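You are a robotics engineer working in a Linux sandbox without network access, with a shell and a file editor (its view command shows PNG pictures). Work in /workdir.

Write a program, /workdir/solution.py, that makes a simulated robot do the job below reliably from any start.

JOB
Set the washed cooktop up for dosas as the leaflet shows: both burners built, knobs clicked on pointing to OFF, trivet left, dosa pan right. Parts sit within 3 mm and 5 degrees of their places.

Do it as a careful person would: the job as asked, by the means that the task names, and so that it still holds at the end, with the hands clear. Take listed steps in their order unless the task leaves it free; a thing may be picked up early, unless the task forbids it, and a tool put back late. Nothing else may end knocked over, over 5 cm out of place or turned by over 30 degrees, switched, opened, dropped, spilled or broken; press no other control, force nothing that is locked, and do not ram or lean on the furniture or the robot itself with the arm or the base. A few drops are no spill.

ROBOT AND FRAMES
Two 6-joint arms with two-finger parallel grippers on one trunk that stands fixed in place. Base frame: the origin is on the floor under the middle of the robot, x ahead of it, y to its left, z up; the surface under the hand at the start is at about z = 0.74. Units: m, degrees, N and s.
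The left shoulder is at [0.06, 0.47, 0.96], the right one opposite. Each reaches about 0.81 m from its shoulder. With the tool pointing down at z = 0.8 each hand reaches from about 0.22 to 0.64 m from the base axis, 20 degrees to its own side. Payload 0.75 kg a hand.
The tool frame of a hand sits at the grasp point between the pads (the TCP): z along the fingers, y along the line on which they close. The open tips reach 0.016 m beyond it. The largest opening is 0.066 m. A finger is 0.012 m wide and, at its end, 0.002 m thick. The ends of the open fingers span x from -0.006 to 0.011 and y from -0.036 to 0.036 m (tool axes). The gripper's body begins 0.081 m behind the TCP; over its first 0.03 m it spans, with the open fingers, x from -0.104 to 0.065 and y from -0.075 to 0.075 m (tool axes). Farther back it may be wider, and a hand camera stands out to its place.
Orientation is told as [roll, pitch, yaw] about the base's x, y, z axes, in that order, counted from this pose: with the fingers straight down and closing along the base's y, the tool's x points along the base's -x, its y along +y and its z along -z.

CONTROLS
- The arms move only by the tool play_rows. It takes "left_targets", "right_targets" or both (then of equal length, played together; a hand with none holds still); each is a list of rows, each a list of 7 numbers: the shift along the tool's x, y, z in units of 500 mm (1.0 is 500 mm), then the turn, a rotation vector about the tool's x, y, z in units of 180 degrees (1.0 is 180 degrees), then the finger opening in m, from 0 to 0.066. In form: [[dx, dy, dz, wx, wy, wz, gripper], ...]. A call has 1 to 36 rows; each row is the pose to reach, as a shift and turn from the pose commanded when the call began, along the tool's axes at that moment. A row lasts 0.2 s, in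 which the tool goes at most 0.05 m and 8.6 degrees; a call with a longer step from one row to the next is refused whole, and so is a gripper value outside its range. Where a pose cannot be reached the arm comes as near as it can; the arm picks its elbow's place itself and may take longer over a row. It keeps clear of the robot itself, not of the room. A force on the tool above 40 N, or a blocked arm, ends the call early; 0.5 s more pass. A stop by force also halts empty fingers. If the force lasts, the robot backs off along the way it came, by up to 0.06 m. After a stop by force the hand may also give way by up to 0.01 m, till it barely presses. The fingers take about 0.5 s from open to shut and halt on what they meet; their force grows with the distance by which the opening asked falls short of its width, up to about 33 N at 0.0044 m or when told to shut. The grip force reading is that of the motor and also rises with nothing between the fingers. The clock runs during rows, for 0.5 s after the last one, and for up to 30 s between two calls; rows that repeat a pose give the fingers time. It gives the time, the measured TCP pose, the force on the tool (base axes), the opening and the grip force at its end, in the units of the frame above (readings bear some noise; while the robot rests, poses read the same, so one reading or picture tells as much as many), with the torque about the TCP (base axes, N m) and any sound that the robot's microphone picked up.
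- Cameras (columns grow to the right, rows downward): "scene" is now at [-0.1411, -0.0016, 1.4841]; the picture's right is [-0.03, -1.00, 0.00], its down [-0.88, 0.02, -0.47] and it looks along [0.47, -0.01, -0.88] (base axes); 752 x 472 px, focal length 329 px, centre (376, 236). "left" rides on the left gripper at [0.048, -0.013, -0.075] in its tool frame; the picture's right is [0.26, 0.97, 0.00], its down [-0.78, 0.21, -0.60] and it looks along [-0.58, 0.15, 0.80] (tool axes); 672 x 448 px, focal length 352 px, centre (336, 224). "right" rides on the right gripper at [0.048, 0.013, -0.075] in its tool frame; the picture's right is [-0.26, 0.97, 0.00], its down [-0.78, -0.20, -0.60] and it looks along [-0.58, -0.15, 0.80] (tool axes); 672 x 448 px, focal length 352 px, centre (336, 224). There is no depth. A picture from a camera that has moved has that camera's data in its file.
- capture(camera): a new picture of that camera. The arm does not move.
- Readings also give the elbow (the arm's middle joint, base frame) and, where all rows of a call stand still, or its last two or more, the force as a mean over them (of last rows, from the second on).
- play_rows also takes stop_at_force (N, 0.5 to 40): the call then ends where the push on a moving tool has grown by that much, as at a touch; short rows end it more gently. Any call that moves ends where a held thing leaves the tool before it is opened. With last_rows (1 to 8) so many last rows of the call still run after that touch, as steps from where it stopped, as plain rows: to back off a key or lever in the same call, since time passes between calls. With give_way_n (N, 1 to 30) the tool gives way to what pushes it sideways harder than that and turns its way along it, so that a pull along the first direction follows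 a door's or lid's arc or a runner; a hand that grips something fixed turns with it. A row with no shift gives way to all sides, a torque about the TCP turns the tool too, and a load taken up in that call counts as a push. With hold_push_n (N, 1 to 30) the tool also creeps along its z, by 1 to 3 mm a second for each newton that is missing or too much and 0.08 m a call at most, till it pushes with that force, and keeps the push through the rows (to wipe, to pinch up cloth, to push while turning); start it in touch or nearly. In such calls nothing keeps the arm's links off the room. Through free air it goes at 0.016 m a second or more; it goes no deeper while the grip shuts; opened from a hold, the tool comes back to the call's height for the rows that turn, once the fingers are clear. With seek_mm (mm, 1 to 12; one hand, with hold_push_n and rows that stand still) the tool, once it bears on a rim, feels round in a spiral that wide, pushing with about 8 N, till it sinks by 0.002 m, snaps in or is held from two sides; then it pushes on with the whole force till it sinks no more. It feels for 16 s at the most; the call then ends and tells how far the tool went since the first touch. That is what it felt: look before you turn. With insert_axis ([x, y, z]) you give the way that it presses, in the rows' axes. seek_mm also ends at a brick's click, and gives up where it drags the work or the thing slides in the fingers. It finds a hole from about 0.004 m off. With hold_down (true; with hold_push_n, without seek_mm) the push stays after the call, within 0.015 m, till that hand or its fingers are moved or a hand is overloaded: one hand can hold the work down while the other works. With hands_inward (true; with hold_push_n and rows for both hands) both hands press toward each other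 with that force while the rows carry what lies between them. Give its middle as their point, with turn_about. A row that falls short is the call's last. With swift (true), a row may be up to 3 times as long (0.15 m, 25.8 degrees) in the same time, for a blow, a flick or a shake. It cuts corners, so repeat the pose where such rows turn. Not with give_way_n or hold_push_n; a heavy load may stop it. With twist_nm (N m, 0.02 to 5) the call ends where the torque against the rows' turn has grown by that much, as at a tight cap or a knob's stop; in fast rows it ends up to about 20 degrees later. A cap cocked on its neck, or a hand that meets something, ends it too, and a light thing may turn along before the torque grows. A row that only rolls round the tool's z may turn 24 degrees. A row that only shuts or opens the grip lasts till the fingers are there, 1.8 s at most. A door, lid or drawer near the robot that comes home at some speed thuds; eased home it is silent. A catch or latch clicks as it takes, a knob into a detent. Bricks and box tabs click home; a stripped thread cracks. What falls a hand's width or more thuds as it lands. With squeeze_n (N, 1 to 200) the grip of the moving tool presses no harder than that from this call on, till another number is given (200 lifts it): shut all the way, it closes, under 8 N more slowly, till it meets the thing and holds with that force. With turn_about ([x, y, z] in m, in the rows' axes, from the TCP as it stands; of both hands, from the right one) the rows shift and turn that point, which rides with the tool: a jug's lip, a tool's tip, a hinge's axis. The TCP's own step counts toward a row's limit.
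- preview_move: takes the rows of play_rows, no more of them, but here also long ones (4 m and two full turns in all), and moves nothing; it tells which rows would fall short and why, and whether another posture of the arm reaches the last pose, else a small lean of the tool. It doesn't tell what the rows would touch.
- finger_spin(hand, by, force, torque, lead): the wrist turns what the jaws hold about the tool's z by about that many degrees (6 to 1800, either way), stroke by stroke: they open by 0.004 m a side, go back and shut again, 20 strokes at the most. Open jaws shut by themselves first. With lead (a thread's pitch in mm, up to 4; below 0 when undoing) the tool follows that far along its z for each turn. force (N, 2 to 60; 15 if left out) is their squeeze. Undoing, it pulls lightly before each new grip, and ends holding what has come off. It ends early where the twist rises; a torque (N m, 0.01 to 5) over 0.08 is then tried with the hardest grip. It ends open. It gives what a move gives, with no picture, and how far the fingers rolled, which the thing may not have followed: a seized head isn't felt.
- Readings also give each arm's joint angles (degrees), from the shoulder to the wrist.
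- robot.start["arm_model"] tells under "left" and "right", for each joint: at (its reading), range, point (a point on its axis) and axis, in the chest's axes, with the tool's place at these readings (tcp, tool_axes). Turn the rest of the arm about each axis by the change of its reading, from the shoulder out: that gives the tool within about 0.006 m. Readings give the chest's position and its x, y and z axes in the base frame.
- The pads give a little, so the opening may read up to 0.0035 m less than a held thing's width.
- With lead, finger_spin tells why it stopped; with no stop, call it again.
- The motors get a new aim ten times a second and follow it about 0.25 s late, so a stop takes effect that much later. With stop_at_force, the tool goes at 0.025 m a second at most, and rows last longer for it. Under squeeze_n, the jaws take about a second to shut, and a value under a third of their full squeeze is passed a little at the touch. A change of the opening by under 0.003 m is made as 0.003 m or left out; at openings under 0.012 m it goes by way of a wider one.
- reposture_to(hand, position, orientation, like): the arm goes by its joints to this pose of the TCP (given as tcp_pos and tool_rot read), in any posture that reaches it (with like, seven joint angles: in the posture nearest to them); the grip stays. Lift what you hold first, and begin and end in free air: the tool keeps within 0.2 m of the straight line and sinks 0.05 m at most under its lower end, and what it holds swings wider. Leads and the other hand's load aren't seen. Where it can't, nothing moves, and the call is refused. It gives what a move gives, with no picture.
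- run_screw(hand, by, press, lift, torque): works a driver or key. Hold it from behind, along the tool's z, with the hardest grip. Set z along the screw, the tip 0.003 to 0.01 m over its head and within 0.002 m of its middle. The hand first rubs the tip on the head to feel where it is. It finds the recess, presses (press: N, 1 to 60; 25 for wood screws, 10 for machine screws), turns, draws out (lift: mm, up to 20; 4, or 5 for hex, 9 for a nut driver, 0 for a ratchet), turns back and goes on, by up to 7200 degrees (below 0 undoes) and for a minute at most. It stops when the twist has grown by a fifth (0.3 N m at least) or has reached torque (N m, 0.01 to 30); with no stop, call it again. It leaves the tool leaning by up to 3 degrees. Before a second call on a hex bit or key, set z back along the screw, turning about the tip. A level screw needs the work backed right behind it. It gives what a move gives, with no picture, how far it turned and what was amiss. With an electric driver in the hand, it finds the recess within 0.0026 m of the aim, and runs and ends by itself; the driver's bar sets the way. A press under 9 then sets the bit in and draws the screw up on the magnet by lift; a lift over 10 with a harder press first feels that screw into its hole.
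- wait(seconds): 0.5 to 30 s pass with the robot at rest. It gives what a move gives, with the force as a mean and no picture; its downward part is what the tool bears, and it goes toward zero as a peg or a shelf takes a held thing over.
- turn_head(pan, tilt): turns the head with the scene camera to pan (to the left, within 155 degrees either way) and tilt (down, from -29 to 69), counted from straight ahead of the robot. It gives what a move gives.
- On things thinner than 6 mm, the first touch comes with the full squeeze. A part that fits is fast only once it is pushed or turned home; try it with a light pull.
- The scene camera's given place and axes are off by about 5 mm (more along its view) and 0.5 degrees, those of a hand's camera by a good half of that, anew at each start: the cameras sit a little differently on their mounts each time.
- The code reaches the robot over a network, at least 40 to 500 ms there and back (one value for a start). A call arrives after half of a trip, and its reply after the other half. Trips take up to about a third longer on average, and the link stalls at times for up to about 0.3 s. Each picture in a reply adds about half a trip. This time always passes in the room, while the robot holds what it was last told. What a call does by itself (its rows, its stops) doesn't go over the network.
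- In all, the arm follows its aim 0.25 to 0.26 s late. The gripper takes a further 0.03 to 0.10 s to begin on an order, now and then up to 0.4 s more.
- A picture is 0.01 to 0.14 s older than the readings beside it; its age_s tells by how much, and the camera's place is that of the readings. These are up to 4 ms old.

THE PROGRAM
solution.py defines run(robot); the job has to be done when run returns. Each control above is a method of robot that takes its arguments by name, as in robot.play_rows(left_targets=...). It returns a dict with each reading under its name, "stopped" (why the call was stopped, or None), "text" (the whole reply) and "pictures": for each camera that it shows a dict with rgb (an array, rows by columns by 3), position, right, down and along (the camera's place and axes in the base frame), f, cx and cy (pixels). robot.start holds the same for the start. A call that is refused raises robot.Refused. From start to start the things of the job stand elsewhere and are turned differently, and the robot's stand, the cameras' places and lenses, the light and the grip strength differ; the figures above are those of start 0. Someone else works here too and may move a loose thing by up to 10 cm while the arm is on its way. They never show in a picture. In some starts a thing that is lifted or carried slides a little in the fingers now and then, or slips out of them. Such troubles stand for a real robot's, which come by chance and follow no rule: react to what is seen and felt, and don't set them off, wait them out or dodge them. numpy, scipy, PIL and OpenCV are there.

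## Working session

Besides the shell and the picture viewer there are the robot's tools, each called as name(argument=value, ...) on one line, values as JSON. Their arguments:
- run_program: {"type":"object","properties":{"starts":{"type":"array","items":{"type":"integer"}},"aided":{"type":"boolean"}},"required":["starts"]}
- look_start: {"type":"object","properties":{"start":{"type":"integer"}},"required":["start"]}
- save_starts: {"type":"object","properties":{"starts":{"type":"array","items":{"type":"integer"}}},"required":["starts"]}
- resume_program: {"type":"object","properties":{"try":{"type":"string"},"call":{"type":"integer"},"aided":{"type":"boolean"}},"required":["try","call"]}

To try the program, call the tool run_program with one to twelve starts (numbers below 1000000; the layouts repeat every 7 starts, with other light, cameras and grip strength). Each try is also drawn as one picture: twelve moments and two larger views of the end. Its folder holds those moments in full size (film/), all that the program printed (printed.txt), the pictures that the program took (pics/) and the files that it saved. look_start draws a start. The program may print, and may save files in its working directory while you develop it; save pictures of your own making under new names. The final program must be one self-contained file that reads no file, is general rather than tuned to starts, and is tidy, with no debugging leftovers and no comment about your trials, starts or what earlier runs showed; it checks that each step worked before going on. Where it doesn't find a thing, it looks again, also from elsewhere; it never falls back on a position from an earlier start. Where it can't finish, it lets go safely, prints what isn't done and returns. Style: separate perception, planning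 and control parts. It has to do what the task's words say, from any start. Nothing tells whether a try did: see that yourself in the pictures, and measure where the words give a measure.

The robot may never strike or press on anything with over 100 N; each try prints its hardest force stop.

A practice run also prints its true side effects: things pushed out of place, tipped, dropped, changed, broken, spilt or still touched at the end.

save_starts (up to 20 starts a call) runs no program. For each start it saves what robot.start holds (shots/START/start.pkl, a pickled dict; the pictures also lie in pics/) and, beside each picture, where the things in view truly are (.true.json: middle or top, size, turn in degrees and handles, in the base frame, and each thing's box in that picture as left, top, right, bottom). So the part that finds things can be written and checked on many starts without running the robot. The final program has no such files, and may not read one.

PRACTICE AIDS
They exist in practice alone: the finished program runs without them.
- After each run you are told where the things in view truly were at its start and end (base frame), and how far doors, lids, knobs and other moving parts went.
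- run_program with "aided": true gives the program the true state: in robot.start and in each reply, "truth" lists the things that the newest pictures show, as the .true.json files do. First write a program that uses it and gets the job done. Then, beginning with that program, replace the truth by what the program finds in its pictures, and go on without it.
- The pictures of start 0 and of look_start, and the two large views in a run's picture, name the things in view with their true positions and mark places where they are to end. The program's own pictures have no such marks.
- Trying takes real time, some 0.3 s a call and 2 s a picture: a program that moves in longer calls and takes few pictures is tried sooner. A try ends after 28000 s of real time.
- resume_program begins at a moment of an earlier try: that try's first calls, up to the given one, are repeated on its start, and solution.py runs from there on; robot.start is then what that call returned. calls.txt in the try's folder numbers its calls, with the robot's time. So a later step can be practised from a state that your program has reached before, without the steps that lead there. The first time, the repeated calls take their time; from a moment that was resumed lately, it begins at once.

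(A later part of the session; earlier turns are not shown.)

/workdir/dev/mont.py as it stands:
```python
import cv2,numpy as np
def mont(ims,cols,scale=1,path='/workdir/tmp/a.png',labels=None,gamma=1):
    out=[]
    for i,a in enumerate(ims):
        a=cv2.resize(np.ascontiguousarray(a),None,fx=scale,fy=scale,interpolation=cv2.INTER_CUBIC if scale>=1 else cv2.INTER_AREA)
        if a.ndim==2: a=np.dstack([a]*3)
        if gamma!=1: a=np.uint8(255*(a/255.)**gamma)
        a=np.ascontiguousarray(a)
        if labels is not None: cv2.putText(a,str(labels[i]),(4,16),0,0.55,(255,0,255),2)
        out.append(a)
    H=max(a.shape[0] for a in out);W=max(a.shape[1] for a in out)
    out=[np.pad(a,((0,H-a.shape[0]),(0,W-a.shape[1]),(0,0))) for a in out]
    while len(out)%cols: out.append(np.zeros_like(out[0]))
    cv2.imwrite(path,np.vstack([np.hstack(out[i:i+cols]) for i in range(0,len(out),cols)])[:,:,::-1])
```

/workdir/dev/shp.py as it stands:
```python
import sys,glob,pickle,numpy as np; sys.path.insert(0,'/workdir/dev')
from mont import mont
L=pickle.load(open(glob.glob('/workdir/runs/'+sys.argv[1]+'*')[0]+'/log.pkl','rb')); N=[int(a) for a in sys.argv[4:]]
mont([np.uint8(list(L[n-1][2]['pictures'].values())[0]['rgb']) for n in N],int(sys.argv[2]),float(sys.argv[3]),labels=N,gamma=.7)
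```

```bash
cd /workdir; awk -F'[][ ]' '$2>=258 && $2<=302' runs/064_start21/log.txt | grep "cooktop\|crown\|cup\|settle" | cut -c1-180 | head -40; grep "calibrated\|mount" runs/064_start21/log.txt; grep "TRUTH left" runs/064_start21/log.txt | sed 's/z \[.*|//; s/dyaw.*//' | cut -c1-100; python3 dev/shp.py 064_start21 2 0.8 275 277 290 302
```

```text
[264 675s]   fit right cooktop  OK sup 0.645 len 17 sur 1.39 [-0.5   0.02 -0.26  0.04  0.14 -0.07] sd [0.49 0.35 0.58 0.12 0.12 0.14]
[264 675s]   fit right burner crown  OK sup 0.557 len 456 sur 0.775 [ 1.17 -0.23  0.03 -0.12 -0.39 -0.  ] sd [0.07 0.07 0.25 0.42 0.45 0.15]
[264 675s] MISFIT right burner crown [ 1.19 -0.01  0.04] lean 0.39 yaw 0
[269 689s]   settle [ 0.42 -1.14  0.73 -0.28 -0.16 -0.15]
[275 702s]   fit left cooktop  OK sup 0.854 len 171 sur 1.81 [-0.71 -0.65 -0.32 -0.14 -0.01 -0.1 ] sd [0.14 0.18 0.59 0.12 0.15 0.06]
[277 705s]   fit left cooktop  OK sup 0.821 len 177 sur 1.87 [-0.33  0.18 -0.24 -0.01 -0.08  0.01] sd [0.13 0.17 0.55 0.1  0.14 0.05]
[277 705s]   settle [ 0.02 -1.23  0.91 -0.07 -0.18  0.19]
[278 707s]   settle [-0.08  0.94  0.14  0.43 -0.19  0.08]
[279 709s]   settle [-0.09  0.84  0.24  0.42 -0.19  0.08]
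[280 710s]   settle [-0.19  0.38  0.45  0.33 -0.19  0.08]
[288 739s]   fit left cooktop  OK sup 0.836 len 172 sur 0.722 [-0.18 -0.06 -0.03 -0.02 -0.02 -0.02] sd [0.12 0.17 0.53 0.1  0.14 0.05]
[290 742s]   fit left cooktop  OK sup 0.829 len 154 sur 0.977 [-0.43 -0.19 -0.06 -0.02 -0.   -0.04] sd [0.12 0.15 0.55 0.1  0.15 0.05]
[290 742s]   settle [ 1.58 -2.89  3.7  -0.61 -0.16 -0.  ]
[291 744s]   settle [-0.28  1.64  0.31  0.29  0.11 -0.12]
[292 746s]   settle [-0.13  0.49  0.57 -0.01  0.02 -0.04]
[300 774s]   fit left cooktop  OK sup 0.894 len 169 sur 1.1 [ 0.12  0.38  0.03  0.03 -0.02  0.02] sd [0.11 0.14 0.53 0.1  0.14 0.04]
[302 777s]   fit left cooktop  OK sup 0.808 len 167 sur 1.94 [-0.61  0.23 -0.31  0.02  0.01 -0.03] sd [0.11 0.13 0.53 0.11 0.15 0.04]
[302 777s]   settle [ 0.04  0.87  2.72 -0.2   0.1   0.32]
[16 31s] mount left 0.971 [ 1.36 -0.24  0.06 -0.34  0.17  0.18]
[16 31s] calibrated left [-0.18 -0.08 -0.28  0.62 -2.55  1.89 -0.07  0.03] [592.95 -52.44 836.25]
[29 66s] mount right 0.969 [-1.39 -0.73  7.56  0.02  0.   -0.1 ]
[29 66s] calibrated right [-0.15  0.1  -0.44  0.08 -1.57 -1.42 -0.04 -0.05] [593.57 -52.14 836.32]
[57 162s] TRUTH left Cup [585.  84. 800.]  est-true [ 8.57 -1.59  3.47] 
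[80 220s] TRUTH left Cup [ 586. -185.  800.]  est-true [ 8.12 -1.96  2.12] 
[105 285s] TRUTH left Tray [586.  85. 830.]  est-true [10.29 -1.04  1.97] 
[122 328s] TRUTH left Tray [588.  82. 830.]  est-true [ 9.8  -0.83  1.17] 
[140 372s] TRUTH left Tray [587.  83. 830.]  est-true [ 9.48 -0.63  1.31] 
[156 411s] TRUTH left Tray [586.  84. 830.]  est-true [10.38 -1.76  1.66] 
[173 453s] TRUTH left Tray [586.  84. 830.]  est-true [ 9.68 -0.7   1.4 ] 
[204 529s] TRUTH left Tray [ 586. -187.  830.]  est-true [ 8.48 -0.93  1.36] 
[220 575s] TRUTH left Tray [ 587. -187.  830.]  est-true [ 8.02 -0.73  1.36] 
[242 626s] TRUTH left Crown [585.  85. 838.]  est-true [ 9.89 -1.54  1.83] 
[264 675s] TRUTH left Crown [ 585. -186.  838.]  est-true [ 9.77 -0.74  1.58] 
```

View /workdir/tmp/a.png

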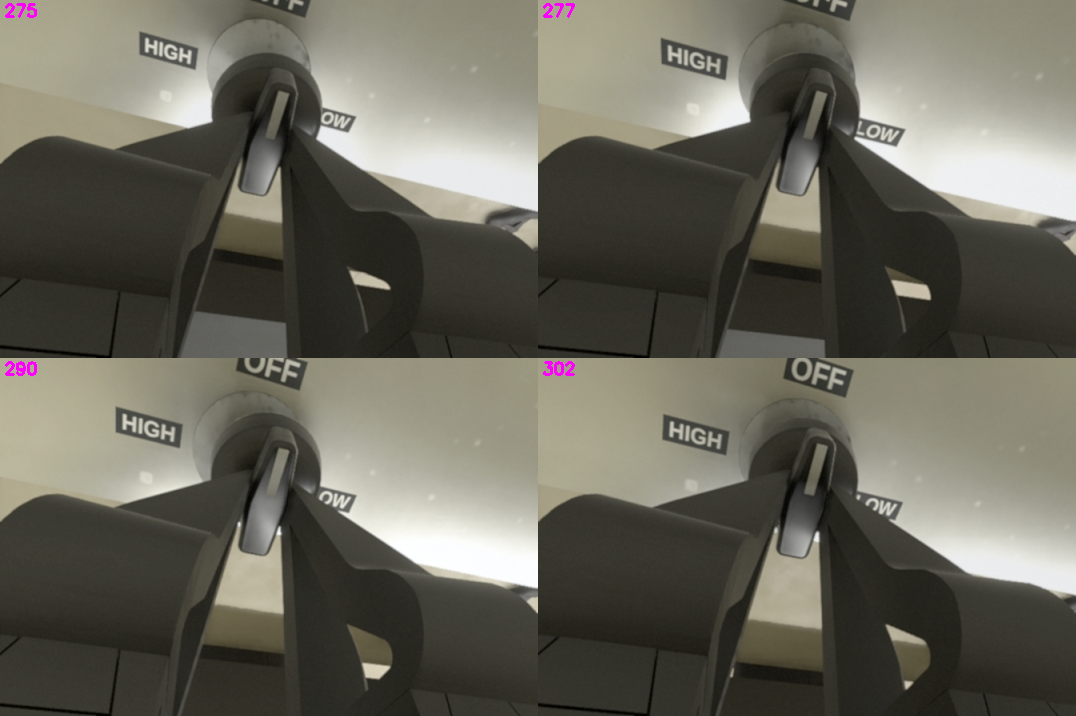

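```bash
cd /workdir; wc -l dev/*.py; cat dev/pb_hands.py
```

```text
    16 dev/build.py
    31 dev/data.py
    56 dev/devlog.py
     9 dev/drv.py
    31 dev/e1.py
    20 dev/e2.py
    54 dev/e3.py
    11 dev/e4.py
     9 dev/e5.py
     9 dev/e6.py
    15 dev/e7.py
     8 dev/e8.py
     4 dev/ed.py
    35 dev/exp.py
    96 dev/lib.py
    14 dev/mont.py
   119 dev/p0_geometry.py
   354 dev/p1_edges.py
    59 dev/p2_gripper.py
    63 dev/p3_kinematics.py
   189 dev/p4_shapes.py
   223 dev/p5_world.py
   103 dev/p6_search.py
   195 dev/p7_paths.py
   195 dev/p8_grips.py
   136 dev/p8b_pan.py
   205 dev/p9_arm.py
   160 dev/pa_looks.py
   273 dev/pb_hands.py
   269 dev/pc_pan.py
   201 dev/pd_job.py
    14 dev/replay.py
     4 dev/sh.py
     4 dev/shp.py
    38 dev/viz.py
  3222 total
from pa_looks import *  #dev

# ======================================================================================
# Control 3: taking a part and putting it down with one hand.
# ======================================================================================

HOVER = {Cup: 0.037, Tray: 0.012, Crown: 0.015, Knob: 0.016, Support: 0.014, Trivet: 0.012}
WEIGHT = {Cup: 1.0, Tray: 0.5, Crown: 1.0, Knob: 0.2, Support: 2.3, Trivet: 1.5}
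# How far a part shifts and turns in a grip, in mm and degrees about the tool's axes.
PLAY = {Cup: ((1.5, 1.5, 2), (3, 4, 4)), Tray: ((1.5, 0.5, 1.2), (1.2, 3, 3)), Crown: ((1.5, 1.5, 2), (3, 4, 4)),
        Knob: ((1.5, 1, 2), (1.2, 3, 1)), Support: ((1.5, 1.5, 2), (3, 4, 4)), Trivet: ((1.5, 1.5, 1), (1, 1, 1.5))}
LIGHT_SQUEEZE, FULL_SQUEEZE = 16, 200
ROCKING_PUSH, KNOB_PUSHES = 9, (16, 23, 28, 33)


class Handler(Crew):
    def confirm(self, arm, part, either_way=False):
        """Makes sure that the part lies where it was thought to and, if asked, the same way round."""
        view, shape = self.snap(arm), part.shape
        if not self.spot(view, part):
            self.miss(part)
            raise Setback(f"the {shape.name} is not where it was")
        if either_way and shape.period and type(shape) is not Pan:
            found = sight(view, shape, part.pose, self.world.mask_for(view, part))
            if abs(wrap(yaw_of(found.pose) - yaw_of(part.pose), shape.period)) > 10:
                self.world.put(part, found.pose, leeway(shape, (4, 4, 1), 0.5, 4))
                self.spot(view, part)
                raise Setback(f"the {shape.name} is turned another way")

    def approach(self, arm, part, grip):
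        """Comes to a stop just short of the grip, looking at the part on the way."""
        def stance(back):
            return backed(part.pose @ grip.taking[0], back)

        relief = Relief(self.world, [part])
        backs = [back for back in (FAR, 0.08) if joint_margin(arm.hand.joints_for(stance(back))) > 0
                 and all(room(relief, stance(share * back), OPEN) > 0.005 for share in (1, 0.7))]
        arm.opening = OPEN if backs else grip.opening
        for back in backs[:1]:
            self.travel(arm, stance(back))
            self.confirm(arm, part, either_way=True)
            arm.opening = grip.opening
            arm.glide(stance(NEAR), CARRY)
        if not backs:
            self.travel(arm, stance(NEAR))
        self.confirm(arm, part, either_way=not backs)
        if np.isinf(stance_cost(arm.hand, Relief(self.world, [part]), part.pose @ grip.taking, grip.opening)):
            raise Setback("there is no room for the grip")
        arm.settle(stance(NEAR), FINGERTIP, tolerance=1.5 * MM)

    def reach_in(self, arm, tool):
        arm.glide(shifted(tool, -1.5 * MM * UP), SLOW, free=False)
        log("at grip", difference(tool, arm.tool) / U6, "dz", (arm.tool - tool)[2, 3] / MM)  #dev
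        if difference(tool, arm.tool)[2] < -4.5 * MM:
            raise Setback("the fingers have met something")

    def holds(self, arm, grip):
        return arm.opening == 0 and abs(arm.gap - grip.width) < min(6 * MM, 0.5 * grip.width)

    def check_hold(self, arm, grip):
        if not self.holds(arm, grip):
            raise Setback("the grip doesn't hold")

    def rock(self, arm, part, grip):
        """Grips lightly with the fingertips pressed on the table, and rocks through the grip's poses."""
        self.reach_in(arm, part.pose @ grip.taking[0])
        arm.load = -ROCKING_PUSH
        arm.glide(shifted(part.pose @ grip.taking[0], -2 * MM * UP), CREEP, free=False)
        arm.set_opening(0, rows=6, squeeze_n=LIGHT_SQUEEZE)
        log("rock from", difference(part.pose @ grip.taking[0], arm.tool) / U6, arm.gap / MM)  #dev
        self.check_hold(arm, grip)
        start = shifted(arm.tool, -MM * UP) @ inverse(grip.taking[0])
        arm.follow([leg_through(arm.hand, start @ grip.taking)], 1.5 * CREEP, free=False)
        log("rocked", difference(part.pose @ grip.taking[-1], arm.tool) / U6, arm.gap / MM)  #dev

    def take(self, arm, part, grip):
        world = self.world
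        self.approach(arm, part, grip)
        log_truth(self, part, "before")  #dev
        if len(grip.taking) > 1:
            self.rock(arm, part, grip)
            held = inverse(grip.holding)
        else:
            self.reach_in(arm, part.pose @ grip.holding)
            held = inverse(arm.tool) @ part.pose
        arm.set_opening(0, rows=4, squeeze_n=FULL_SQUEEZE)
        log("gap", arm.gap / MM, self.link.readings[arm.name + "_gripper_force"])  #dev
        self.check_hold(arm, grip)
        aside = way_out(Relief(world, [part]), part.shape, part.pose)
        world.put(part, held, slack(held, *PLAY[type(part.shape)]), arm.hand)
        arm.load = WEIGHT[type(part.shape)]
        log("aside", aside / MM)  #dev
        steps = [0 * UP, EASE, aside + 2 * MM * UP, aside + 0.028 * UP]
        arm.follow([leg_through(arm.hand, [shifted(arm.tool, step) for step in steps])], SLOW)
        self.check_hold(arm, grip)
        self.spot(self.snap(arm), part)
        log("gap", arm.gap / MM, "in hand", difference(inverse(grip.holding), part.pose) / U6, self.link.readings[arm.name + "_contact_force"])  #dev
        log_truth(self, part, "lifted")  #dev

    def look(self, arm, part):
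        return self.spot(self.get_bearings(arm), part)

    def put(self, arm, part, seat, grip):
        """Brings the held part to a seat (in the cooktop's frame) and lets go of it."""
        world, kind = self.world, type(part.shape)
        touching = seat @ grip.leaving[0] @ inverse(grip.holding)

        def stance(height):
            return shifted(world.cooktop.pose @ touching, height * UP) @ inverse(part.pose)

        self.travel(arm, stance(HOVER[kind] + 0.02), carried=part, pace=CARRY)
        world.loosen(part, slack(part.pose, (1, 0.3, 0.7), (0.5, 0.75 * PLAY[kind][1][1], 0.5)))
        self.look(arm, part)
        log("gap", arm.gap / MM, "in hand", difference(inverse(grip.holding), part.pose) / U6, self.link.readings[arm.name + "_contact_force"])  #dev
        arm.glide(stance(HOVER[kind]), SLOW)
        world.loosen(part, slack(part.pose, 0.3, 0.3))
        self.look(arm, part)
        self.check_hold(arm, grip)
        log_truth(self, part, "hover")  #dev
        if kind is Knob and abs(seat[0, 3] - Cooktop.DIAL_X) < MM:
            self.thread(arm, part, stance)
            self.click(arm, part, KNOB_PUSHES if grip.width < 0.02 else ())
        elif kind in (Support, Trivet):
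            self.lay(arm, part, stance(0))
        else:
            self.land(arm, part, stance, grip)
        self.snap(arm); log_truth(self, part, "down")  #dev
        self.let_go(arm, part, seat, grip)

    def land(self, arm, part, stance, grip):
        kind = type(part.shape)
        arm.settle(stance(HOVER[kind]), part.pose[:3, 3])
        landing = stance(-2 * MM) @ inverse(grip.leaving[0]) @ grip.leaving
        arm.follow([leg_through(arm.hand, [arm.tool, *landing])], SLOW if kind is Cup else CREEP, free=False)
        log("down", (arm.tool @ part.pose - landing[-1] @ part.pose)[:3, 3] / MM - 2 * UP, difference(landing[-1], arm.tool)[3:] / DEG, self.link.readings[arm.name + "_contact_force"])  #dev
        if (arm.tool @ part.pose - landing[-1] @ part.pose)[2, 3] > 9 * MM:
            raise Setback(f"the {part.shape.name} doesn't go down")
        arm.relax()

    def lay(self, arm, part, tool, height=2.5 * MM):
        """Holds the part true just over its seat, so that it settles straight down when the fingers open."""
        target = shifted(tool, height * UP)
        arm.glide(target, CREEP, free=False)
        arm.settle(target, part.pose[:3, 3], tolerance=0.7 * MM, height_tolerance=2 * MM, tries=6)
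        log("laid", (arm.tool @ part.pose - tool @ part.pose)[:3, 3] / MM, difference(tool, arm.tool)[3:] / DEG)  #dev

    def thread(self, arm, knob, stance):
        """Lowers a knob over its spindle, feeling round for it if need be, and turns it true."""
        def on_spindle():
            log("thread", (arm.tool @ knob.pose - stance(0) @ knob.pose)[:3, 3] / MM, yaw_of(arm.tool @ inverse(stance(0))), self.link.readings[arm.name + "_contact_force"])  #dev
            return (arm.tool @ knob.pose - stance(0) @ knob.pose)[2, 3] < 6.5 * MM

        arm.settle(stance(HOVER[Knob]), knob.pose[:3, 3], tolerance=0.6 * MM)
        self.link.sounds = ""
        arm.glide(stance(7 * MM), CREEP, free=False)
        arm.load = -4
        arm.glide(stance(2 * MM), CREEP, free=False)
        if not on_spindle():
            play({arm: [arm.aim] * 2}, hold_push_n=9, seek_mm=5, insert_axis=(-arm.aim[2, :3]).tolist())
        if not on_spindle():
            raise Setback("the knob doesn't go onto its spindle")
        self.world.loosen(knob, slack(knob.pose, 0.7, (0.7, 2, 0.7)))
        self.look(arm, knob)
        self.turn_true(arm, knob, stance(0) @ knob.pose)
        on_spindle()  #dev

    def turn_true(self, arm, knob, goal):
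        """Turns a knob about its spindle until it points as the goal does."""
        for _ in range(3):
            where = arm.tool @ knob.pose
            angle = wrap(yaw_of(goal) - yaw_of(where))
            log("turn true", angle, self.link.readings[arm.name + "_wrist_torque"])  #dev
            if abs(angle) < 1:
                return
            arm.glide(hinge(where[:3, 3], rot_z(angle)) @ arm.tool, CREEP, free=False)

    def click(self, arm, knob, pushes):
        """Pushes a knob down, harder each time, until it is heard to snap on."""
        def snapped():
            return "snap" in self.link.sounds or "click" in self.link.sounds

        tool = arm.tool
        for push in pushes:
            if not snapped():
                arm.load = -push
                arm.glide(shifted(tool, -MM * UP), CREEP, free=False)
                self.link.call("wait", seconds=0.5)
                log("press", push, (arm.tool - tool)[:3, 3] / MM, self.link.readings[arm.name + "_contact_force"], self.link.sounds)  #dev
        arm.relax()
        if snapped():
            self.clicked.add(knob)

    def let_go(self, arm, part, seat, grip):
        self.expect_at(part, seat)
        arm.set_opening(grip.opening, rows=4, squeeze_n=FULL_SQUEEZE)
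        arm.load = 0.0
        arm.glide(backed(arm.tool, NEAR), SLOW)

    def expect_at(self, part, seat):
        self.world.put(part, self.world.cooktop.pose @ seat, leeway(part.shape, (3, 3, 0.6), 0.6, 3))

    def adjust(self, arm, part, seat, grip):
        """Corrects a part by what it was seen to be off from above. The slanting view from the grip is less true,
        so it only tells how far the part has been moved since."""
        world, kind = self.world, type(part.shape)
        correction = world.cooktop.pose @ seat @ inverse(part.pose)
        self.approach(arm, part, grip)
        self.reach_in(arm, part.pose @ grip.holding)
        world.loosen(part, leeway(part.shape, 2, 1, 1))
        self.spot(self.snap(arm), part)
        goal, held = correction @ part.pose, inverse(arm.tool) @ part.pose
        log_truth(self, part, "before")  #dev
        arm.set_opening(0, rows=4, squeeze_n=FULL_SQUEEZE)
        self.check_hold(arm, grip)
        world.put(part, held, slack(held, *PLAY[kind]), arm.hand)
        if kind is not Knob:
            arm.load = WEIGHT[kind]
            arm.glide(shifted(arm.tool, 5 * MM * UP), CREEP, free=False)
        self.spot(self.snap(arm), part)
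        log("gap", arm.gap / MM, "moved in hand", difference(held, part.pose) / U6); log_truth(self, part, "lifted")  #dev
        if kind is Knob:
            self.link.sounds = ""
            self.turn_true(arm, part, goal)
            self.click(arm, part, KNOB_PUSHES)
        else:
            self.lay(arm, part, goal @ inverse(part.pose), 1.5 * MM)
        self.snap(arm); log_truth(self, part, "down")  #dev
        self.let_go(arm, part, seat, grip)

    def centre(self, arm, tray, seat, grip):
        """Pushes a tray to the middle of its well, backward and then forward, with the open fingers in its hole."""
        off = (inverse(self.world.cooktop.pose) @ tray.pose - seat)[:3, 3] * [1, 1, 0]
        aimed = shifted(seat, -0.25 * off)

        def stance(shift=0):
            return self.world.cooktop.pose @ aimed @ shifted(grip.holding, shift)

        arm.opening = OPEN
        self.travel(arm, backed(stance(), NEAR))
        self.get_bearings(arm)
        arm.settle(backed(stance(), NEAR), FINGERTIP)
        self.reach_in(arm, stance())
        ahead = unit((grip.taking[1] - grip.taking[0])[:3, 3])
        for way, spare in ((-ahead, 0), (ahead, MM)):
            for share in (0.7, 0.9, 1, 1):
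                here = inverse(self.world.cooktop.pose @ aimed) @ arm.tool
                gone, stroke = (here - grip.holding)[:3, 3], centring_stroke(here, way) - spare
                if stroke > 0.8 * MM:
                    level = shifted(here, -gone[2] / 2 * UP)
                    arm.glide(stance((gone @ way + share * (centring_stroke(level, way) - spare)) * way + gone[2] / 2 * UP), CREEP)
                here = inverse(self.world.cooktop.pose @ aimed) @ arm.tool; log("stroke", way @ ahead, "spare", centring_stroke(here, way) / MM, "along", (here - grip.holding)[:3, 3] @ ahead / MM, "aside", (here - grip.holding)[:3, 3] @ np.cross(UP, ahead) / MM, "z", (here - grip.holding)[2, 3] / MM)  #dev
            self.snap(arm); log_truth(self, tray, "stroke"); log("ahead", ahead, "seat", (self.world.cooktop.pose @ seat)[:3, 3] / MM)  #dev
        arm.glide(stance(), CREEP)
        arm.glide(backed(stance(), NEAR), SLOW)
        self.expect_at(tray, seat)

    def back_off(self, arm):
        """Opens the hand, after lowering what it still holds onto whatever is under it, and draws it back."""
        for part in self.world.parts:
            if part.holder is arm.hand:
                if arm.gap > 2 * MM:
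                    drop = Relief(self.world).above(apply(arm.tool @ part.pose, part.shape.skin), 0).min()
                    with suppress(Setback):
                        arm.glide(shifted(arm.tool, -max(drop, 0) * UP), SLOW, free=False)
                part.pose = arm.tool @ part.pose
                self.miss(part)
        arm.load, arm.bias = 0.0, np.zeros(6)
        gripped = arm.opening == 0
        if gripped:
            arm.set_opening(arm.gap + 0.014, squeeze_n=FULL_SQUEEZE)
        if gripped or Relief(self.world).above(apply(arm.tool, FINGERTIP), 0.03) < 0.02:
            with suppress(Setback):
                arm.glide(backed(arm.tool, NEAR + 0.005), SLOW)
```

```bash
cd /workdir; cat dev/pd_job.py
```

```text
from pc_pan import *  #dev

# ======================================================================================
# The job.
# ======================================================================================


@dataclass(eq=False)
class Place:
    """Where the leaflet wants a part: on which side (1 is left), and its pose in the cooktop's frame."""
    kind: type
    side: int
    x: float
    z: float
    yaw: float
    part: Thing = None

    @property
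    def seat(self):
        return flat_pose(self.x, self.side * Cooktop.BURNER_Y, self.z, self.yaw)

    @property
    def name(self):
        return ("left " if self.side > 0 else "right ") + self.kind.name


def leaflet():
    """The places in the leaflet's order."""
    steps = ((Cup, (1, -1), 0, -0.0699, 0), (Tray, (1, -1), 0, -0.0109, 0), (Crown, (1, -1), 0, -0.004, 0),
             (Knob, (1, -1), Cooktop.DIAL_X, 0.004, 0), (Support, (-1, 1), 0, 0.001, 45),
             (Trivet, (1,), 0, 0.0283, -90), (Pan, (-1,), 0, 0.0323, -65))
    return [Place(kind, side, x, z, yaw) for kind, sides, x, z, yaw in steps for side in sides]


# Shares of what the job allows. Parts that others are put on may still be nudged, so they need more margin.
AIMED_MISFIT = {Cup: 0.85, Tray: 0.52, Crown: 0.85, Knob: 0.85, Support: 0.7, Trivet: 0.78, Pan: 0.8}


class Cook(PanHandler):
    TRIES = 12
    STOPOVER_X = -0.148

    def __init__(self, robot):
        self.places = leaflet()
        super().__init__(robot, [place.kind() for place in sorted(self.places, key=lambda place: -place.kind().radius)])

    def below(self, place, kind):
        return next(other for other in self.places if other.kind is kind and other.side == place.side)

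    def misfit(self, place):
        """How far the part is from its place, as a share of what the job allows. Heights are seen less well."""
        miss, period = inverse(self.world.cooktop.pose @ place.seat) @ place.part.pose, place.kind.period
        yaw = wrap(yaw_of(miss), period) if period else 0
        distance = math.hypot(*miss[:2, 3], max(abs(miss[2, 3]) - 0.5 * MM, 0))
        return max(distance / (3 * MM), lean_of(miss) / 5, abs(yaw) / 5)

    def choose(self, place):
        """The free part of the right kind that lies farthest to the place's side."""
        free = [part for part in self.world.parts if type(part.shape) is place.kind and part not in self.seated]
        for _ in range(2):
            if any(part.pose is None for part in free):
                self.survey(free)
        free = [part for part in free if part.pose is not None]
        if not free:
            raise Impasse(f"no {place.kind.name} is to be found")
        near = [part for part in free if norm((part.pose - self.world.cooktop.pose @ place.seat)[:2, 3]) < 0.03]
        return near[0] if near else max(free, key=lambda part: place.side * part.pose[1, 3])

    def aim_for(self, place):
        """The place's pose. A support goes down close round its tray: it gives way a little to a tray that is
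        nearly in the middle, and pushes back one that isn't."""
        goal = self.world.cooktop.pose @ place.seat
        if place.kind is Support:
            off = (self.below(place, Tray).part.pose - goal)[:3, 3] * [1, 1, 0]
            return shifted(goal, (0.3 if norm(off) < 1.9 * MM else -0.3) * off)
        return goal

    def bring(self, place):
        """Makes one move that brings the part to its place, or nearer to it."""
        part, cooktop = place.part, self.world.cooktop.pose
        period, goal = part.shape.period, self.aim_for(place)
        if place.kind is Pan:
            return (self.adjust_pan if part.pose[2, 3] > cooktop[2, 3] else self.move_pan)(part, goal)
        stopovers = [cooktop @ flat_pose(self.STOPOVER_X, 0, 0, yaw) for yaw in range(0, period or 1, max(15, period // 12))]
        in_place = self.misfit(place) < 2.7 and place.kind not in (Cup, Crown)
        move = plan_adjustment(self.world, part, goal) if in_place else plan_move(self.world, part, goal, stopovers)
        if move is None:
            raise Setback(f"no grip on the {part.shape.name} is in reach")
        arm, seat = self.arm_of(move.hand), inverse(cooktop) @ move.goal
        log("=====", place.name, arm.name, "adjust" if in_place else "", "tilt", 180 - lean_of(move.grip.taking[0]), 180 - lean_of(move.grip.leaving[0]), "w", move.grip.width / MM, "cost", move.cost, "goal", seat[:3, 3] / MM, yaw_of(seat))  #dev
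        if in_place:
            (self.centre if place.kind is Tray else self.adjust)(arm, part, seat, move.grip)
        else:
            self.take(arm, part, move.grip)
            self.deliver(arm, part, seat, move.grip)

    def deliver(self, arm, part, seat, grip):
        """Puts the held part on its seat, trying again while the hand still has it."""
        for _ in range(3):
            try:
                return self.put(arm, part, seat, grip)
            except Setback as setback:
                log("SETBACK in put", setback, arm.gap / MM)  #dev
                if part.holder is None:
                    raise
                self.link.call("wait", seconds=0.5)
                if not self.holds(arm, grip):
                    if norm((arm.tool @ part.pose - self.world.cooktop.pose @ seat)[:3, 3]) > 0.03:
                        raise
                    return self.let_go(arm, part, seat, grip)
                arm.load = WEIGHT[type(part.shape)]
                arm.glide(shifted(arm.tool, 0.02 * UP), SLOW)
                self.world.loosen(part, slack(part.pose, *PLAY[type(part.shape)]))
        raise Setback(f"the {part.shape.name} doesn't go onto its place")

    def sits(self, place, allowed):
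        """Looks whether the part is in its place, and a support's tray still is."""
        view = self.verify(place.part)
        log_misfit(self, place)  #dev
        if place.kind is Knob:
            return place.part in self.clicked
        if place.kind is Support:
            tray = self.below(place, Tray)
            self.world.loosen(tray.part, leeway(tray.kind, (2, 2, 0), 0, 0))
            self.world.observe(view, tray.part)
            log_misfit(self, tray)  #dev
            return max(self.misfit(place), self.misfit(tray)) < allowed
        return self.misfit(place) < allowed

    def accept(self, place):
        """Cups and crowns serve as landmarks from now on; their sockets leave them little play."""
        self.seated.add(place.part)
        if place.kind in (Cup, Crown):
            seat = self.world.cooktop.pose @ place.seat
            where = shifted(seat, (place.part.pose - seat)[:3, 3] * [0.5, 0.5, 0])
            self.world.put(place.part, where, leeway(place.kind, (0.35, 0.35, 0.05), 0.05, 0))

    def fill(self, place):
        """Works on a place until its part is seen to sit there. The longer that takes, the less margin is asked."""
        allowed = AIMED_MISFIT[place.kind]
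        for _ in range(self.TRIES):
            try:
                place.part = self.choose(place)
                if self.misfit(place) < (15 if place.kind is Pan else 4):
                    if self.sits(place, allowed):
                        return self.accept(place)
                    allowed = min(allowed + 0.05, 0.92)
                self.bring(place)
            except Setback as setback:
                log("SETBACK", setback)  #dev
                self.let_go_of_all()
        raise Impasse(f"the {place.name} doesn't come to sit in its place")

    def let_go_of_all(self):
        for arm in self.arms:
            self.back_off(arm)

    def set_up(self):
        self.find_cooktop()
        for arm in self.arms:
            self.calibrate(arm)
        self.survey(self.world.parts)

    def recheck(self, place):
        """Looks at a part again after the work on the others, and puts it right if it has been moved."""
        with suppress(Setback):
            self.verify(place.part)
            log_misfit(self, place)  #dev
        if place.part.pose is None or self.misfit(place) > 0.92:
            self.seated.discard(place.part)
            self.fill(place)

    def work(self):
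        for place in self.places:
            checkpoint(self)  #dev
            if place.part not in self.seated:
                self.fill(place)
        self.recheck(next(place for place in self.places if place.kind is Trivet))

    def clear_hands(self):
        self.let_go_of_all()
        for arm in self.arms:
            with suppress(Setback):
                self.park(arm)

    def left_undone(self):
        return [place.name for place in self.places if place.part not in self.seated or self.misfit(place) > 1]


def run(robot):
    cook = Cook(robot)
    try:
        cook.set_up()
        cook.work()
    except (Setback, Impasse) as trouble:
        print("Stopped:", trouble)
    finally:
        if cook.world.cooktop.pose is not None:
            cook.clear_hands()
    undone = cook.left_undone()
    print("Not in place: " + ", ".join(undone) if undone else "The cooktop is set up for dosas.")
```

```bash
cd /workdir; cat dev/p9_arm.py dev/pa_looks.py
```

```text
from p8b_pan import *  #dev

# ======================================================================================
# Control 1: moving the soft arms.
# ======================================================================================

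JOINT_STIFFNESS = np.array([0.75, 4.6, 4.0, 0.6, 1.1, 0.18])  # N m a degree
LOAD_FRICTION = np.array([0, 0.44, 0.44, 0, 0, 0])  # of what a load adds to the torque
STILL = np.array([0.07, 0.1, 0.12, 0.06, 0.06, 0.15])  # degrees; a joint that has less to go is left at rest
STRETCHED = 68  # degrees at the elbow
FAST, CARRY, SLOW, CREEP = 0.035, 0.026, 0.010, 0.004  # m a row


class Setback(Exception):
    """A step didn't go as planned; it may be tried again."""


class Impasse(Exception):
    """The job can't go on."""


class Link:
    """The robot's controls, with the newest readings and the sounds that were heard."""

    def __init__(self, robot):
        self.robot, self.readings, self.sounds = robot, robot.start, ""

    def call(self, control, **arguments):
        try:
            reply = getattr(self.robot, control)(**arguments)
        except self.robot.Refused as refusal:
            log("REFUSED", control, refusal)  #dev
            raise Setback(str(refusal)) from refusal
        log_call(control, arguments, reply)  #dev
        self.sounds += str(reply.get("heard", ""))
        if "left_tcp_pos" in reply:
            self.readings = reply
        return reply

    def capture(self, camera):
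        return Picture(self.call("capture", camera=camera)["pictures"][camera])


class Arm:
    """Leads each joint's aim ahead of where it is to be, by its sag and its friction."""

    def __init__(self, link, hand):
        self.link, self.hand, self.name = link, hand, hand.name
        self.aim = read_tool(link.readings, self.name)
        self.opening = OPEN
        self.load = 0.0
        self.bias, self.extra_friction, self.last_ways = np.zeros((3, 6))

    @property
    def joints(self):
        return self.hand.linkage.joints(read_tool(self.link.readings, self.name))

    @property
    def tool(self):
        return self.hand.tool(self.joints)

    @property
    def gap(self):
        return self.link.readings[self.name + "_finger_gap"]

    def reposture(self, tool):
        angles = Rotation.from_matrix(tool[:3, :3] @ FINGERS_DOWN).as_euler("xyz", degrees=True)
        like = np.insert(self.hand.linkage.joints(tool), 2, 0)
        try:
            reply = self.link.call("reposture_to", hand=self.name, position=tool[:3, 3].tolist(),
                                   orientation=angles.tolist(), like=like.tolist())
            self.aim = read_tool(reply, self.name) if reply["stopped"] else tool
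        except Setback:
            self.aim = read_tool(self.link.readings, self.name)

    def halt(self):
        """After a stop the robot aims at a pose that it doesn't tell; this makes it aim where the arm is."""
        self.load = max(self.load, 0.0)
        self.reposture(self.hand.linkage.tool(self.joints + self.lead(self.joints, np.zeros(6))))

    def row(self, aim):
        return [*(difference(self.aim, aim) / np.repeat([0.5, np.pi], 3)).tolist(), self.opening]

    def yielding(self, joints, force):
        """How far the joints give under a force at the TCP."""
        return self.hand.linkage.jacobian(joints).T @ force / DEG / JOINT_STIFFNESS

    def lead(self, joints, ways):
        """How far the aim has to be ahead of joints that move these ways (1, -1, or 0 at rest). In a stretched arm
        the friction of shoulder or elbow would read as a large force, unless the other leans the same way."""
        if joints[ELBOW] < STRETCHED and self.load > 3:
            ways = np.where(ways == 0, 0.5 * np.r_[0, ways[ELBOW], ways[SHOULDER], 0, 0, 0], ways)
        give = self.yielding(joints, self.load * UP) if self.load else np.zeros(6)
        friction = joint_friction(joints) + self.extra_friction + (self.load > 0) * LOAD_FRICTION * np.abs(give)
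        return ways * friction - gravity_sag(joints) + self.bias + give

    def aims_along(self, path):
        """The aims that take the joints along a path. At the end they let up, so that the joints don't creep on."""
        ways, aims = np.zeros(6), []
        for index, joints in enumerate(path):
            ahead = path[index:] - joints
            moves = np.abs(ahead) > STILL
            ways = np.where(moves.any(0), np.sign(ahead[moves.argmax(0), range(6)]), ways)
            if index == 0:
                aims.append(joints + self.lead(joints, 0.6 * ways))
            aims.append(joints + self.lead(joints, ways))
        self.last_ways = ways
        aims += [aims[-1], aims[-1], path[-1] + self.lead(path[-1], 0 * ways)]
        return [self.hand.linkage.tool(aim) for aim in aims]

    def learn(self, wanted):
        """Takes what a free move fell short by into the next one."""
        short = (wanted - self.joints) * np.abs(self.last_ways)
        log("  short", wanted - self.joints, self.last_ways.astype(int), "bias", self.bias, "fr", self.extra_friction)  #dev
        self.bias = np.clip(self.bias + short - 0.8 * np.clip(short, -0.5, 0.5), -2, 2)
        self.extra_friction = np.clip(self.extra_friction + 0.1 * np.clip(short, -0.5, 0.5) * self.last_ways, -0.2, 0.4)

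    def follow(self, legs, pace, **options):
        follow({self: legs}, pace, **options)

    def glide(self, target, pace, **options):
        self.follow([straight(self.hand, self.tool, target)], pace, **options)

    def settle(self, target, point=(0, 0, 0), tolerance=1.0 * MM, height_tolerance=4 * MM, tries=5):
        """Corrects until a point of the tool is at its place, by the nimble wrist alone where that will do."""
        allowed = np.array([tolerance, tolerance, height_tolerance, 1.5 * DEG, 1.5 * DEG, 0.7 * DEG])

        def miss(joints):
            tool = self.hand.tool(joints)
            return np.r_[apply(tool, point) - apply(target, point),
                         turn_vector(tool[:3, :3] @ target[:3, :3].T)] / allowed

        stuck = 0
        for _ in range(tries):
            joints = self.joints
            log("  settle", miss(joints) * allowed / U6)  #dev
            if norm(miss(joints)[:2]) < 1 and np.abs(miss(joints)).max() < 1:
                return
            goal = improved(joints, miss, [3, 4, 5])
            if np.abs(miss(goal)).max() < 0.75:
                self.follow([np.array([joints, goal])], CREEP)
            else:
                self.glide(target, CREEP)
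            stuck += norm((miss(self.joints) * allowed)[:3]) > max(4 * MM, 0.75 * norm((miss(joints) * allowed)[:3]))
            if stuck == 2:
                raise Setback("the hand is blocked")
        log("  settle gave up", miss(self.joints) * allowed / U6)  #dev

    def relax(self):
        """Stops pressing or bearing, and stays where it is."""
        self.load = 0.0
        self.glide(self.tool, CREEP, free=False)

    def set_opening(self, opening, rows=3, **options):
        self.opening = float(np.clip(opening, 0, OPEN))
        return play({self: [self.aim] * rows}, **options)


def play(moves, **options):
    """Plays rows that take each arm through its aims, in calls of the allowed length. Tells why they stopped, if so."""
    steps, previous = [], [arm.aim for arm in moves]
    for aims in zip(*moves.values()):
        strides = [difference(first, last) for first, last in zip(previous, aims)]
        count = 1 + int(max(max(norm(stride[:3]) / 0.048, norm(stride[3:]) / (8.3 * DEG)) for stride in strides))
        steps += [[first @ nudge(stride * (index + 1) / count) for first, stride in zip(previous, strides)]
                  for index in range(count)]
        previous = aims
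    link = next(iter(moves)).link
    for first in range(0, len(steps), 36):
        chunks = dict(zip(moves, zip(*steps[first:first + 36])))
        rows = {arm.name + "_targets": [arm.row(aim) for aim in chunk] for arm, chunk in chunks.items()}
        reply = link.call("play_rows", **rows, **options)
        for arm, chunk in chunks.items():
            arm.aim = chunk[-1]
            if reply["stopped"] or "hold_push_n" in options:
                arm.halt()
        if reply["stopped"]:
            return reply["stopped"]
    return None


def paced(arms, legs, pace):
    """The joints of legs that these arms go together, one set a row, starting and ending gently."""
    lengths = []
    for arm, leg in zip(arms, legs):
        tools = [arm.hand.linkage.tool(joints) for joints in leg]
        steps = [difference(first, last) for first, last in zip(tools, tools[1:])]
        lengths.append([max(norm(step[:3]), 0.27 * norm(step[3:]), 1e-9) for step in steps])
    rows = np.r_[0, np.cumsum(np.max(lengths, axis=0))] / pace
    count = int(np.ceil(rows[-1] + min(rows[-1], 2)))
    speeds = np.minimum(np.minimum(np.arange(count) + 1, count - np.arange(count)), 3)
    marks = np.cumsum(speeds) / speeds.sum() * rows[-1]
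    return [np.array([np.interp(marks, rows, column) for column in leg.T]).T for leg in legs]


def follow(routes, pace, free=True, **options):
    """Moves each arm along its legs of joints. The move is `free` if nothing holds the hands back."""
    if any(leg is None for legs in routes.values() for leg in legs):
        raise Setback("a pose is out of reach")
    stages = [paced(routes, legs, pace) for legs in zip(*routes.values()) if np.ptp(legs, axis=1).max() > 0.01]
    paths = {arm: np.vstack([arm.joints] + [stage[index] for stage in stages]) for index, arm in enumerate(routes)}
    if stopped := play({arm: arm.aims_along(path) for arm, path in paths.items()}, **options):
        raise Setback(stopped)
    for arm, path in paths.items() if free else ():
        arm.learn(path[-1])
from p9_arm import *  #dev

# ======================================================================================
# Control 2: looking.
# ======================================================================================


class Crew:
    """Both arms and the cameras, working on one picture of the world."""
    HEAD_TILT = 52
    # Poses over the cooktop for calibrating a hand: x, y toward its own side, z, tilt, spin.
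    CALIBRATION = ((-0.13, 0.165, 0.10, 5, -100), (-0.13, 0.165, 0.10, 5, -15), (-0.15, 0.0, 0.12, 25, 0),
                   (-0.13, 0.165, 0.10, 5, 75), (-0.12, 0.02, 0.13, 32, 155), (-0.02, 0.135, 0.13, 35, 155))
    SURVEY = ((0.3, 0), (0.3, -0.24), (0.3, 0.24), (0.32, -0.48), (0.32, 0.48), (0.63, 0.42), (0.63, -0.42),
              (0.25, 0.1), (0.25, -0.1), (0.55, 0.1), (0.55, -0.2), (0.45, -0.62), (0.45, 0.6))

    def __init__(self, robot, shapes):
        self.link = Link(robot)
        self.world = World(robot.start, shapes)
        self.arms = [Arm(self.link, hand) for hand in self.world.hands.values()]
        self.seated, self.clicked, self.last_seen = set(), set(), {}

    def arm_of(self, hand):
        return next(arm for arm in self.arms if arm.hand is hand)

    def rest_pose(self, arm):
        return pose((0.28, 0.52 * arm.hand.side, 1.08), tool_facing(0, 0, 0))

    def travel(self, arm, target, carried=None, without=(), pace=FAST):
        for other in self.arms:
            if other is not arm:
                self.park(other)
        self.take_route(arm, target, carried, without, pace)

    def take_route(self, arm, target, carried=None, without=(), pace=FAST):
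        legs = route(arm.hand, Relief(self.world, without), arm.tool, target, carried)
        if legs is None:
            raise Setback("there is no clear way")
        arm.follow(legs, pace)

    def park(self, arm):
        if norm(arm.tool[:3, 3] - self.rest_pose(arm)[:3, 3]) > 0.06:
            self.take_route(arm, self.rest_pose(arm))

    def snap(self, arm):
        return self.world.view(self.link.capture(arm.name), arm.hand, arm.gap)

    def overview(self):
        for arm in self.arms:
            self.park(arm)
        return self.world.view(self.link.capture("scene"), self.world.head)

    def find_cooktop(self):
        for arm in self.arms:
            arm.reposture(self.rest_pose(arm))
        for tilt in (self.HEAD_TILT, self.HEAD_TILT - 8, self.HEAD_TILT + 8):
            self.link.call("turn_head", pan=0, tilt=tilt)
            view = self.world.view(self.link.capture("scene"), self.world.head)
            self.world.put(self.world.cooktop, flat_pose(0.61, -0.03, 0.835), spread((40, 40, 3), (0.05, 0.05, 3)))
            if self.world.observe(view, self.world.cooktop):
                return view
        raise Setback("the cooktop is not in sight")

    def calibrate(self, arm):
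        """Finds the camera's seat and the joints' offsets from several looks at the cooktop."""
        hand, pictures = arm.hand, []
        for x, y, z, tilt, spin in self.CALIBRATION:
            point = apply(self.world.cooktop.pose, (x, y * hand.side, z))
            tool = pose(point, tool_facing(heading_to(hand, point), tilt, spin * hand.side))
            if joint_margin(hand.joints_for(tool)) > 0:
                self.travel(arm, tool)
                pictures.append(self.link.capture(arm.name))
        if len(pictures) < 3 or not hand.find_mount(pictures, arm.gap):
            raise Setback("a hand camera can't be calibrated")
        world = self.world
        pictures.sort(key=lambda picture: -world.match(world.view(picture, hand, arm.gap), world.cooktop))
        fits = [world.observe(world.view(picture, hand, arm.gap), world.cooktop, 1.3) for picture in pictures]
        log("calibrated", arm.name, hand.errors[:8], self.world.cooktop.pose[:3, 3] / MM)  #dev
        if sum(fit is not None for fit in fits) < 3:
            raise Setback("an arm can't be calibrated")

    def get_bearings(self, arm):
        """A new view, with the cooktop and the burners' cups taken in."""
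        view = self.snap(arm)
        self.world.observe(view, self.world.cooktop)
        for part in self.seated:
            if type(part.shape) in (Cup, Crown) and self.world.share_in_sight(view, part) > 0.5:
                self.world.observe(view, part)
        return view

    def inspect(self, point, distance=0.32, elevation=80, heading=None):
        """A view of a point through the hand camera that gets there best."""
        relief = Relief(self.world)
        arms = sorted(self.arms, key=lambda arm: norm(arm.hand.linkage.shoulder - point))
        for arm, farther in product(arms, (0, 0.05, 0.1)):
            for tool in viewpoints(arm.hand, relief, point, distance + farther, elevation, heading)[:3]:
                if route(arm.hand, relief, arm.tool, tool) is not None:
                    arm.opening = OPEN
                    self.travel(arm, tool)
                    return self.get_bearings(arm)
        raise Setback("a place can't be looked at")

    def spot(self, view, part):
        """Finds a part where it is expected, or close by."""
        if self.world.observe(view, part):
            return True
        wider = slack(part.pose, (6, 2, 5), (1.5, 7, 1.5)) if part.holder else leeway(part.shape, (9, 9, 1), 1, 7)
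        self.world.loosen(part, wider)
        if self.world.observe(view, part, strictness=1.1):
            log("WIDER", part.shape.name, 0); log_truth(self, part, "wider")  #dev
            return True
        self.world.loosen(part, -wider)
        return False

    def verify(self, part):
        """Looks down on a part that has been let go. If it isn't there, it may have come to rest askew."""
        top = apply(part.pose, part.shape.height * UP)
        views = []
        for distance, elevation in ((0.14 + part.shape.radius, 90), (0.3, 70)):
            views.append(self.inspect(top, distance, elevation))
            if self.world.observe(views[-1], part):
                return views[-1]
        self.world.loosen(part, leeway(part.shape, (10, 10, 5), 6, 10))
        if not all([self.world.observe(view, part) for view in views]):
            self.miss(part)
            raise Setback(f"the {part.shape.name} is not where it was put")
        return views[0]

    def review(self, view):
        """Follows the loose parts that lie in plain sight; those that aren't there count as missing."""
        for part in self.world.parts:
            if part.pose is not None and part.holder is None and part not in self.seated:
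                if self.world.share_in_sight(view, part) > 0.7 and not self.spot(view, part):
                    self.miss(part)

    def miss(self, part):
        log("MISSING", part.shape.name, part.pose[:3, 3] / MM)  #dev
        self.last_seen[part], part.pose, part.holder = part.pose[:3, 3], None, None

    def survey(self, parts):
        """Looks for those of the parts that are missing: where they were last seen, from the head, and then
        all over the table."""
        world = self.world

        def missing():
            return [part for part in parts if part.pose is None]

        for part, heading in product(missing(), (None, 90, -90)):
            if part.pose is None and part in self.last_seen:
                point = np.r_[self.last_seen[part][:2], floors(world, self.last_seen[part][None])]
                with suppress(Setback):
                    discover(world, self.inspect(point, elevation=65 if heading else 80, heading=heading), point)
        if missing():
            discover(world, self.overview())
        for x, y in self.SURVEY:
            if missing():
                with suppress(Setback):
                    view = self.inspect(np.array([x, y, world.table_height]))
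                    self.review(view)
                    discover(world, view)
```

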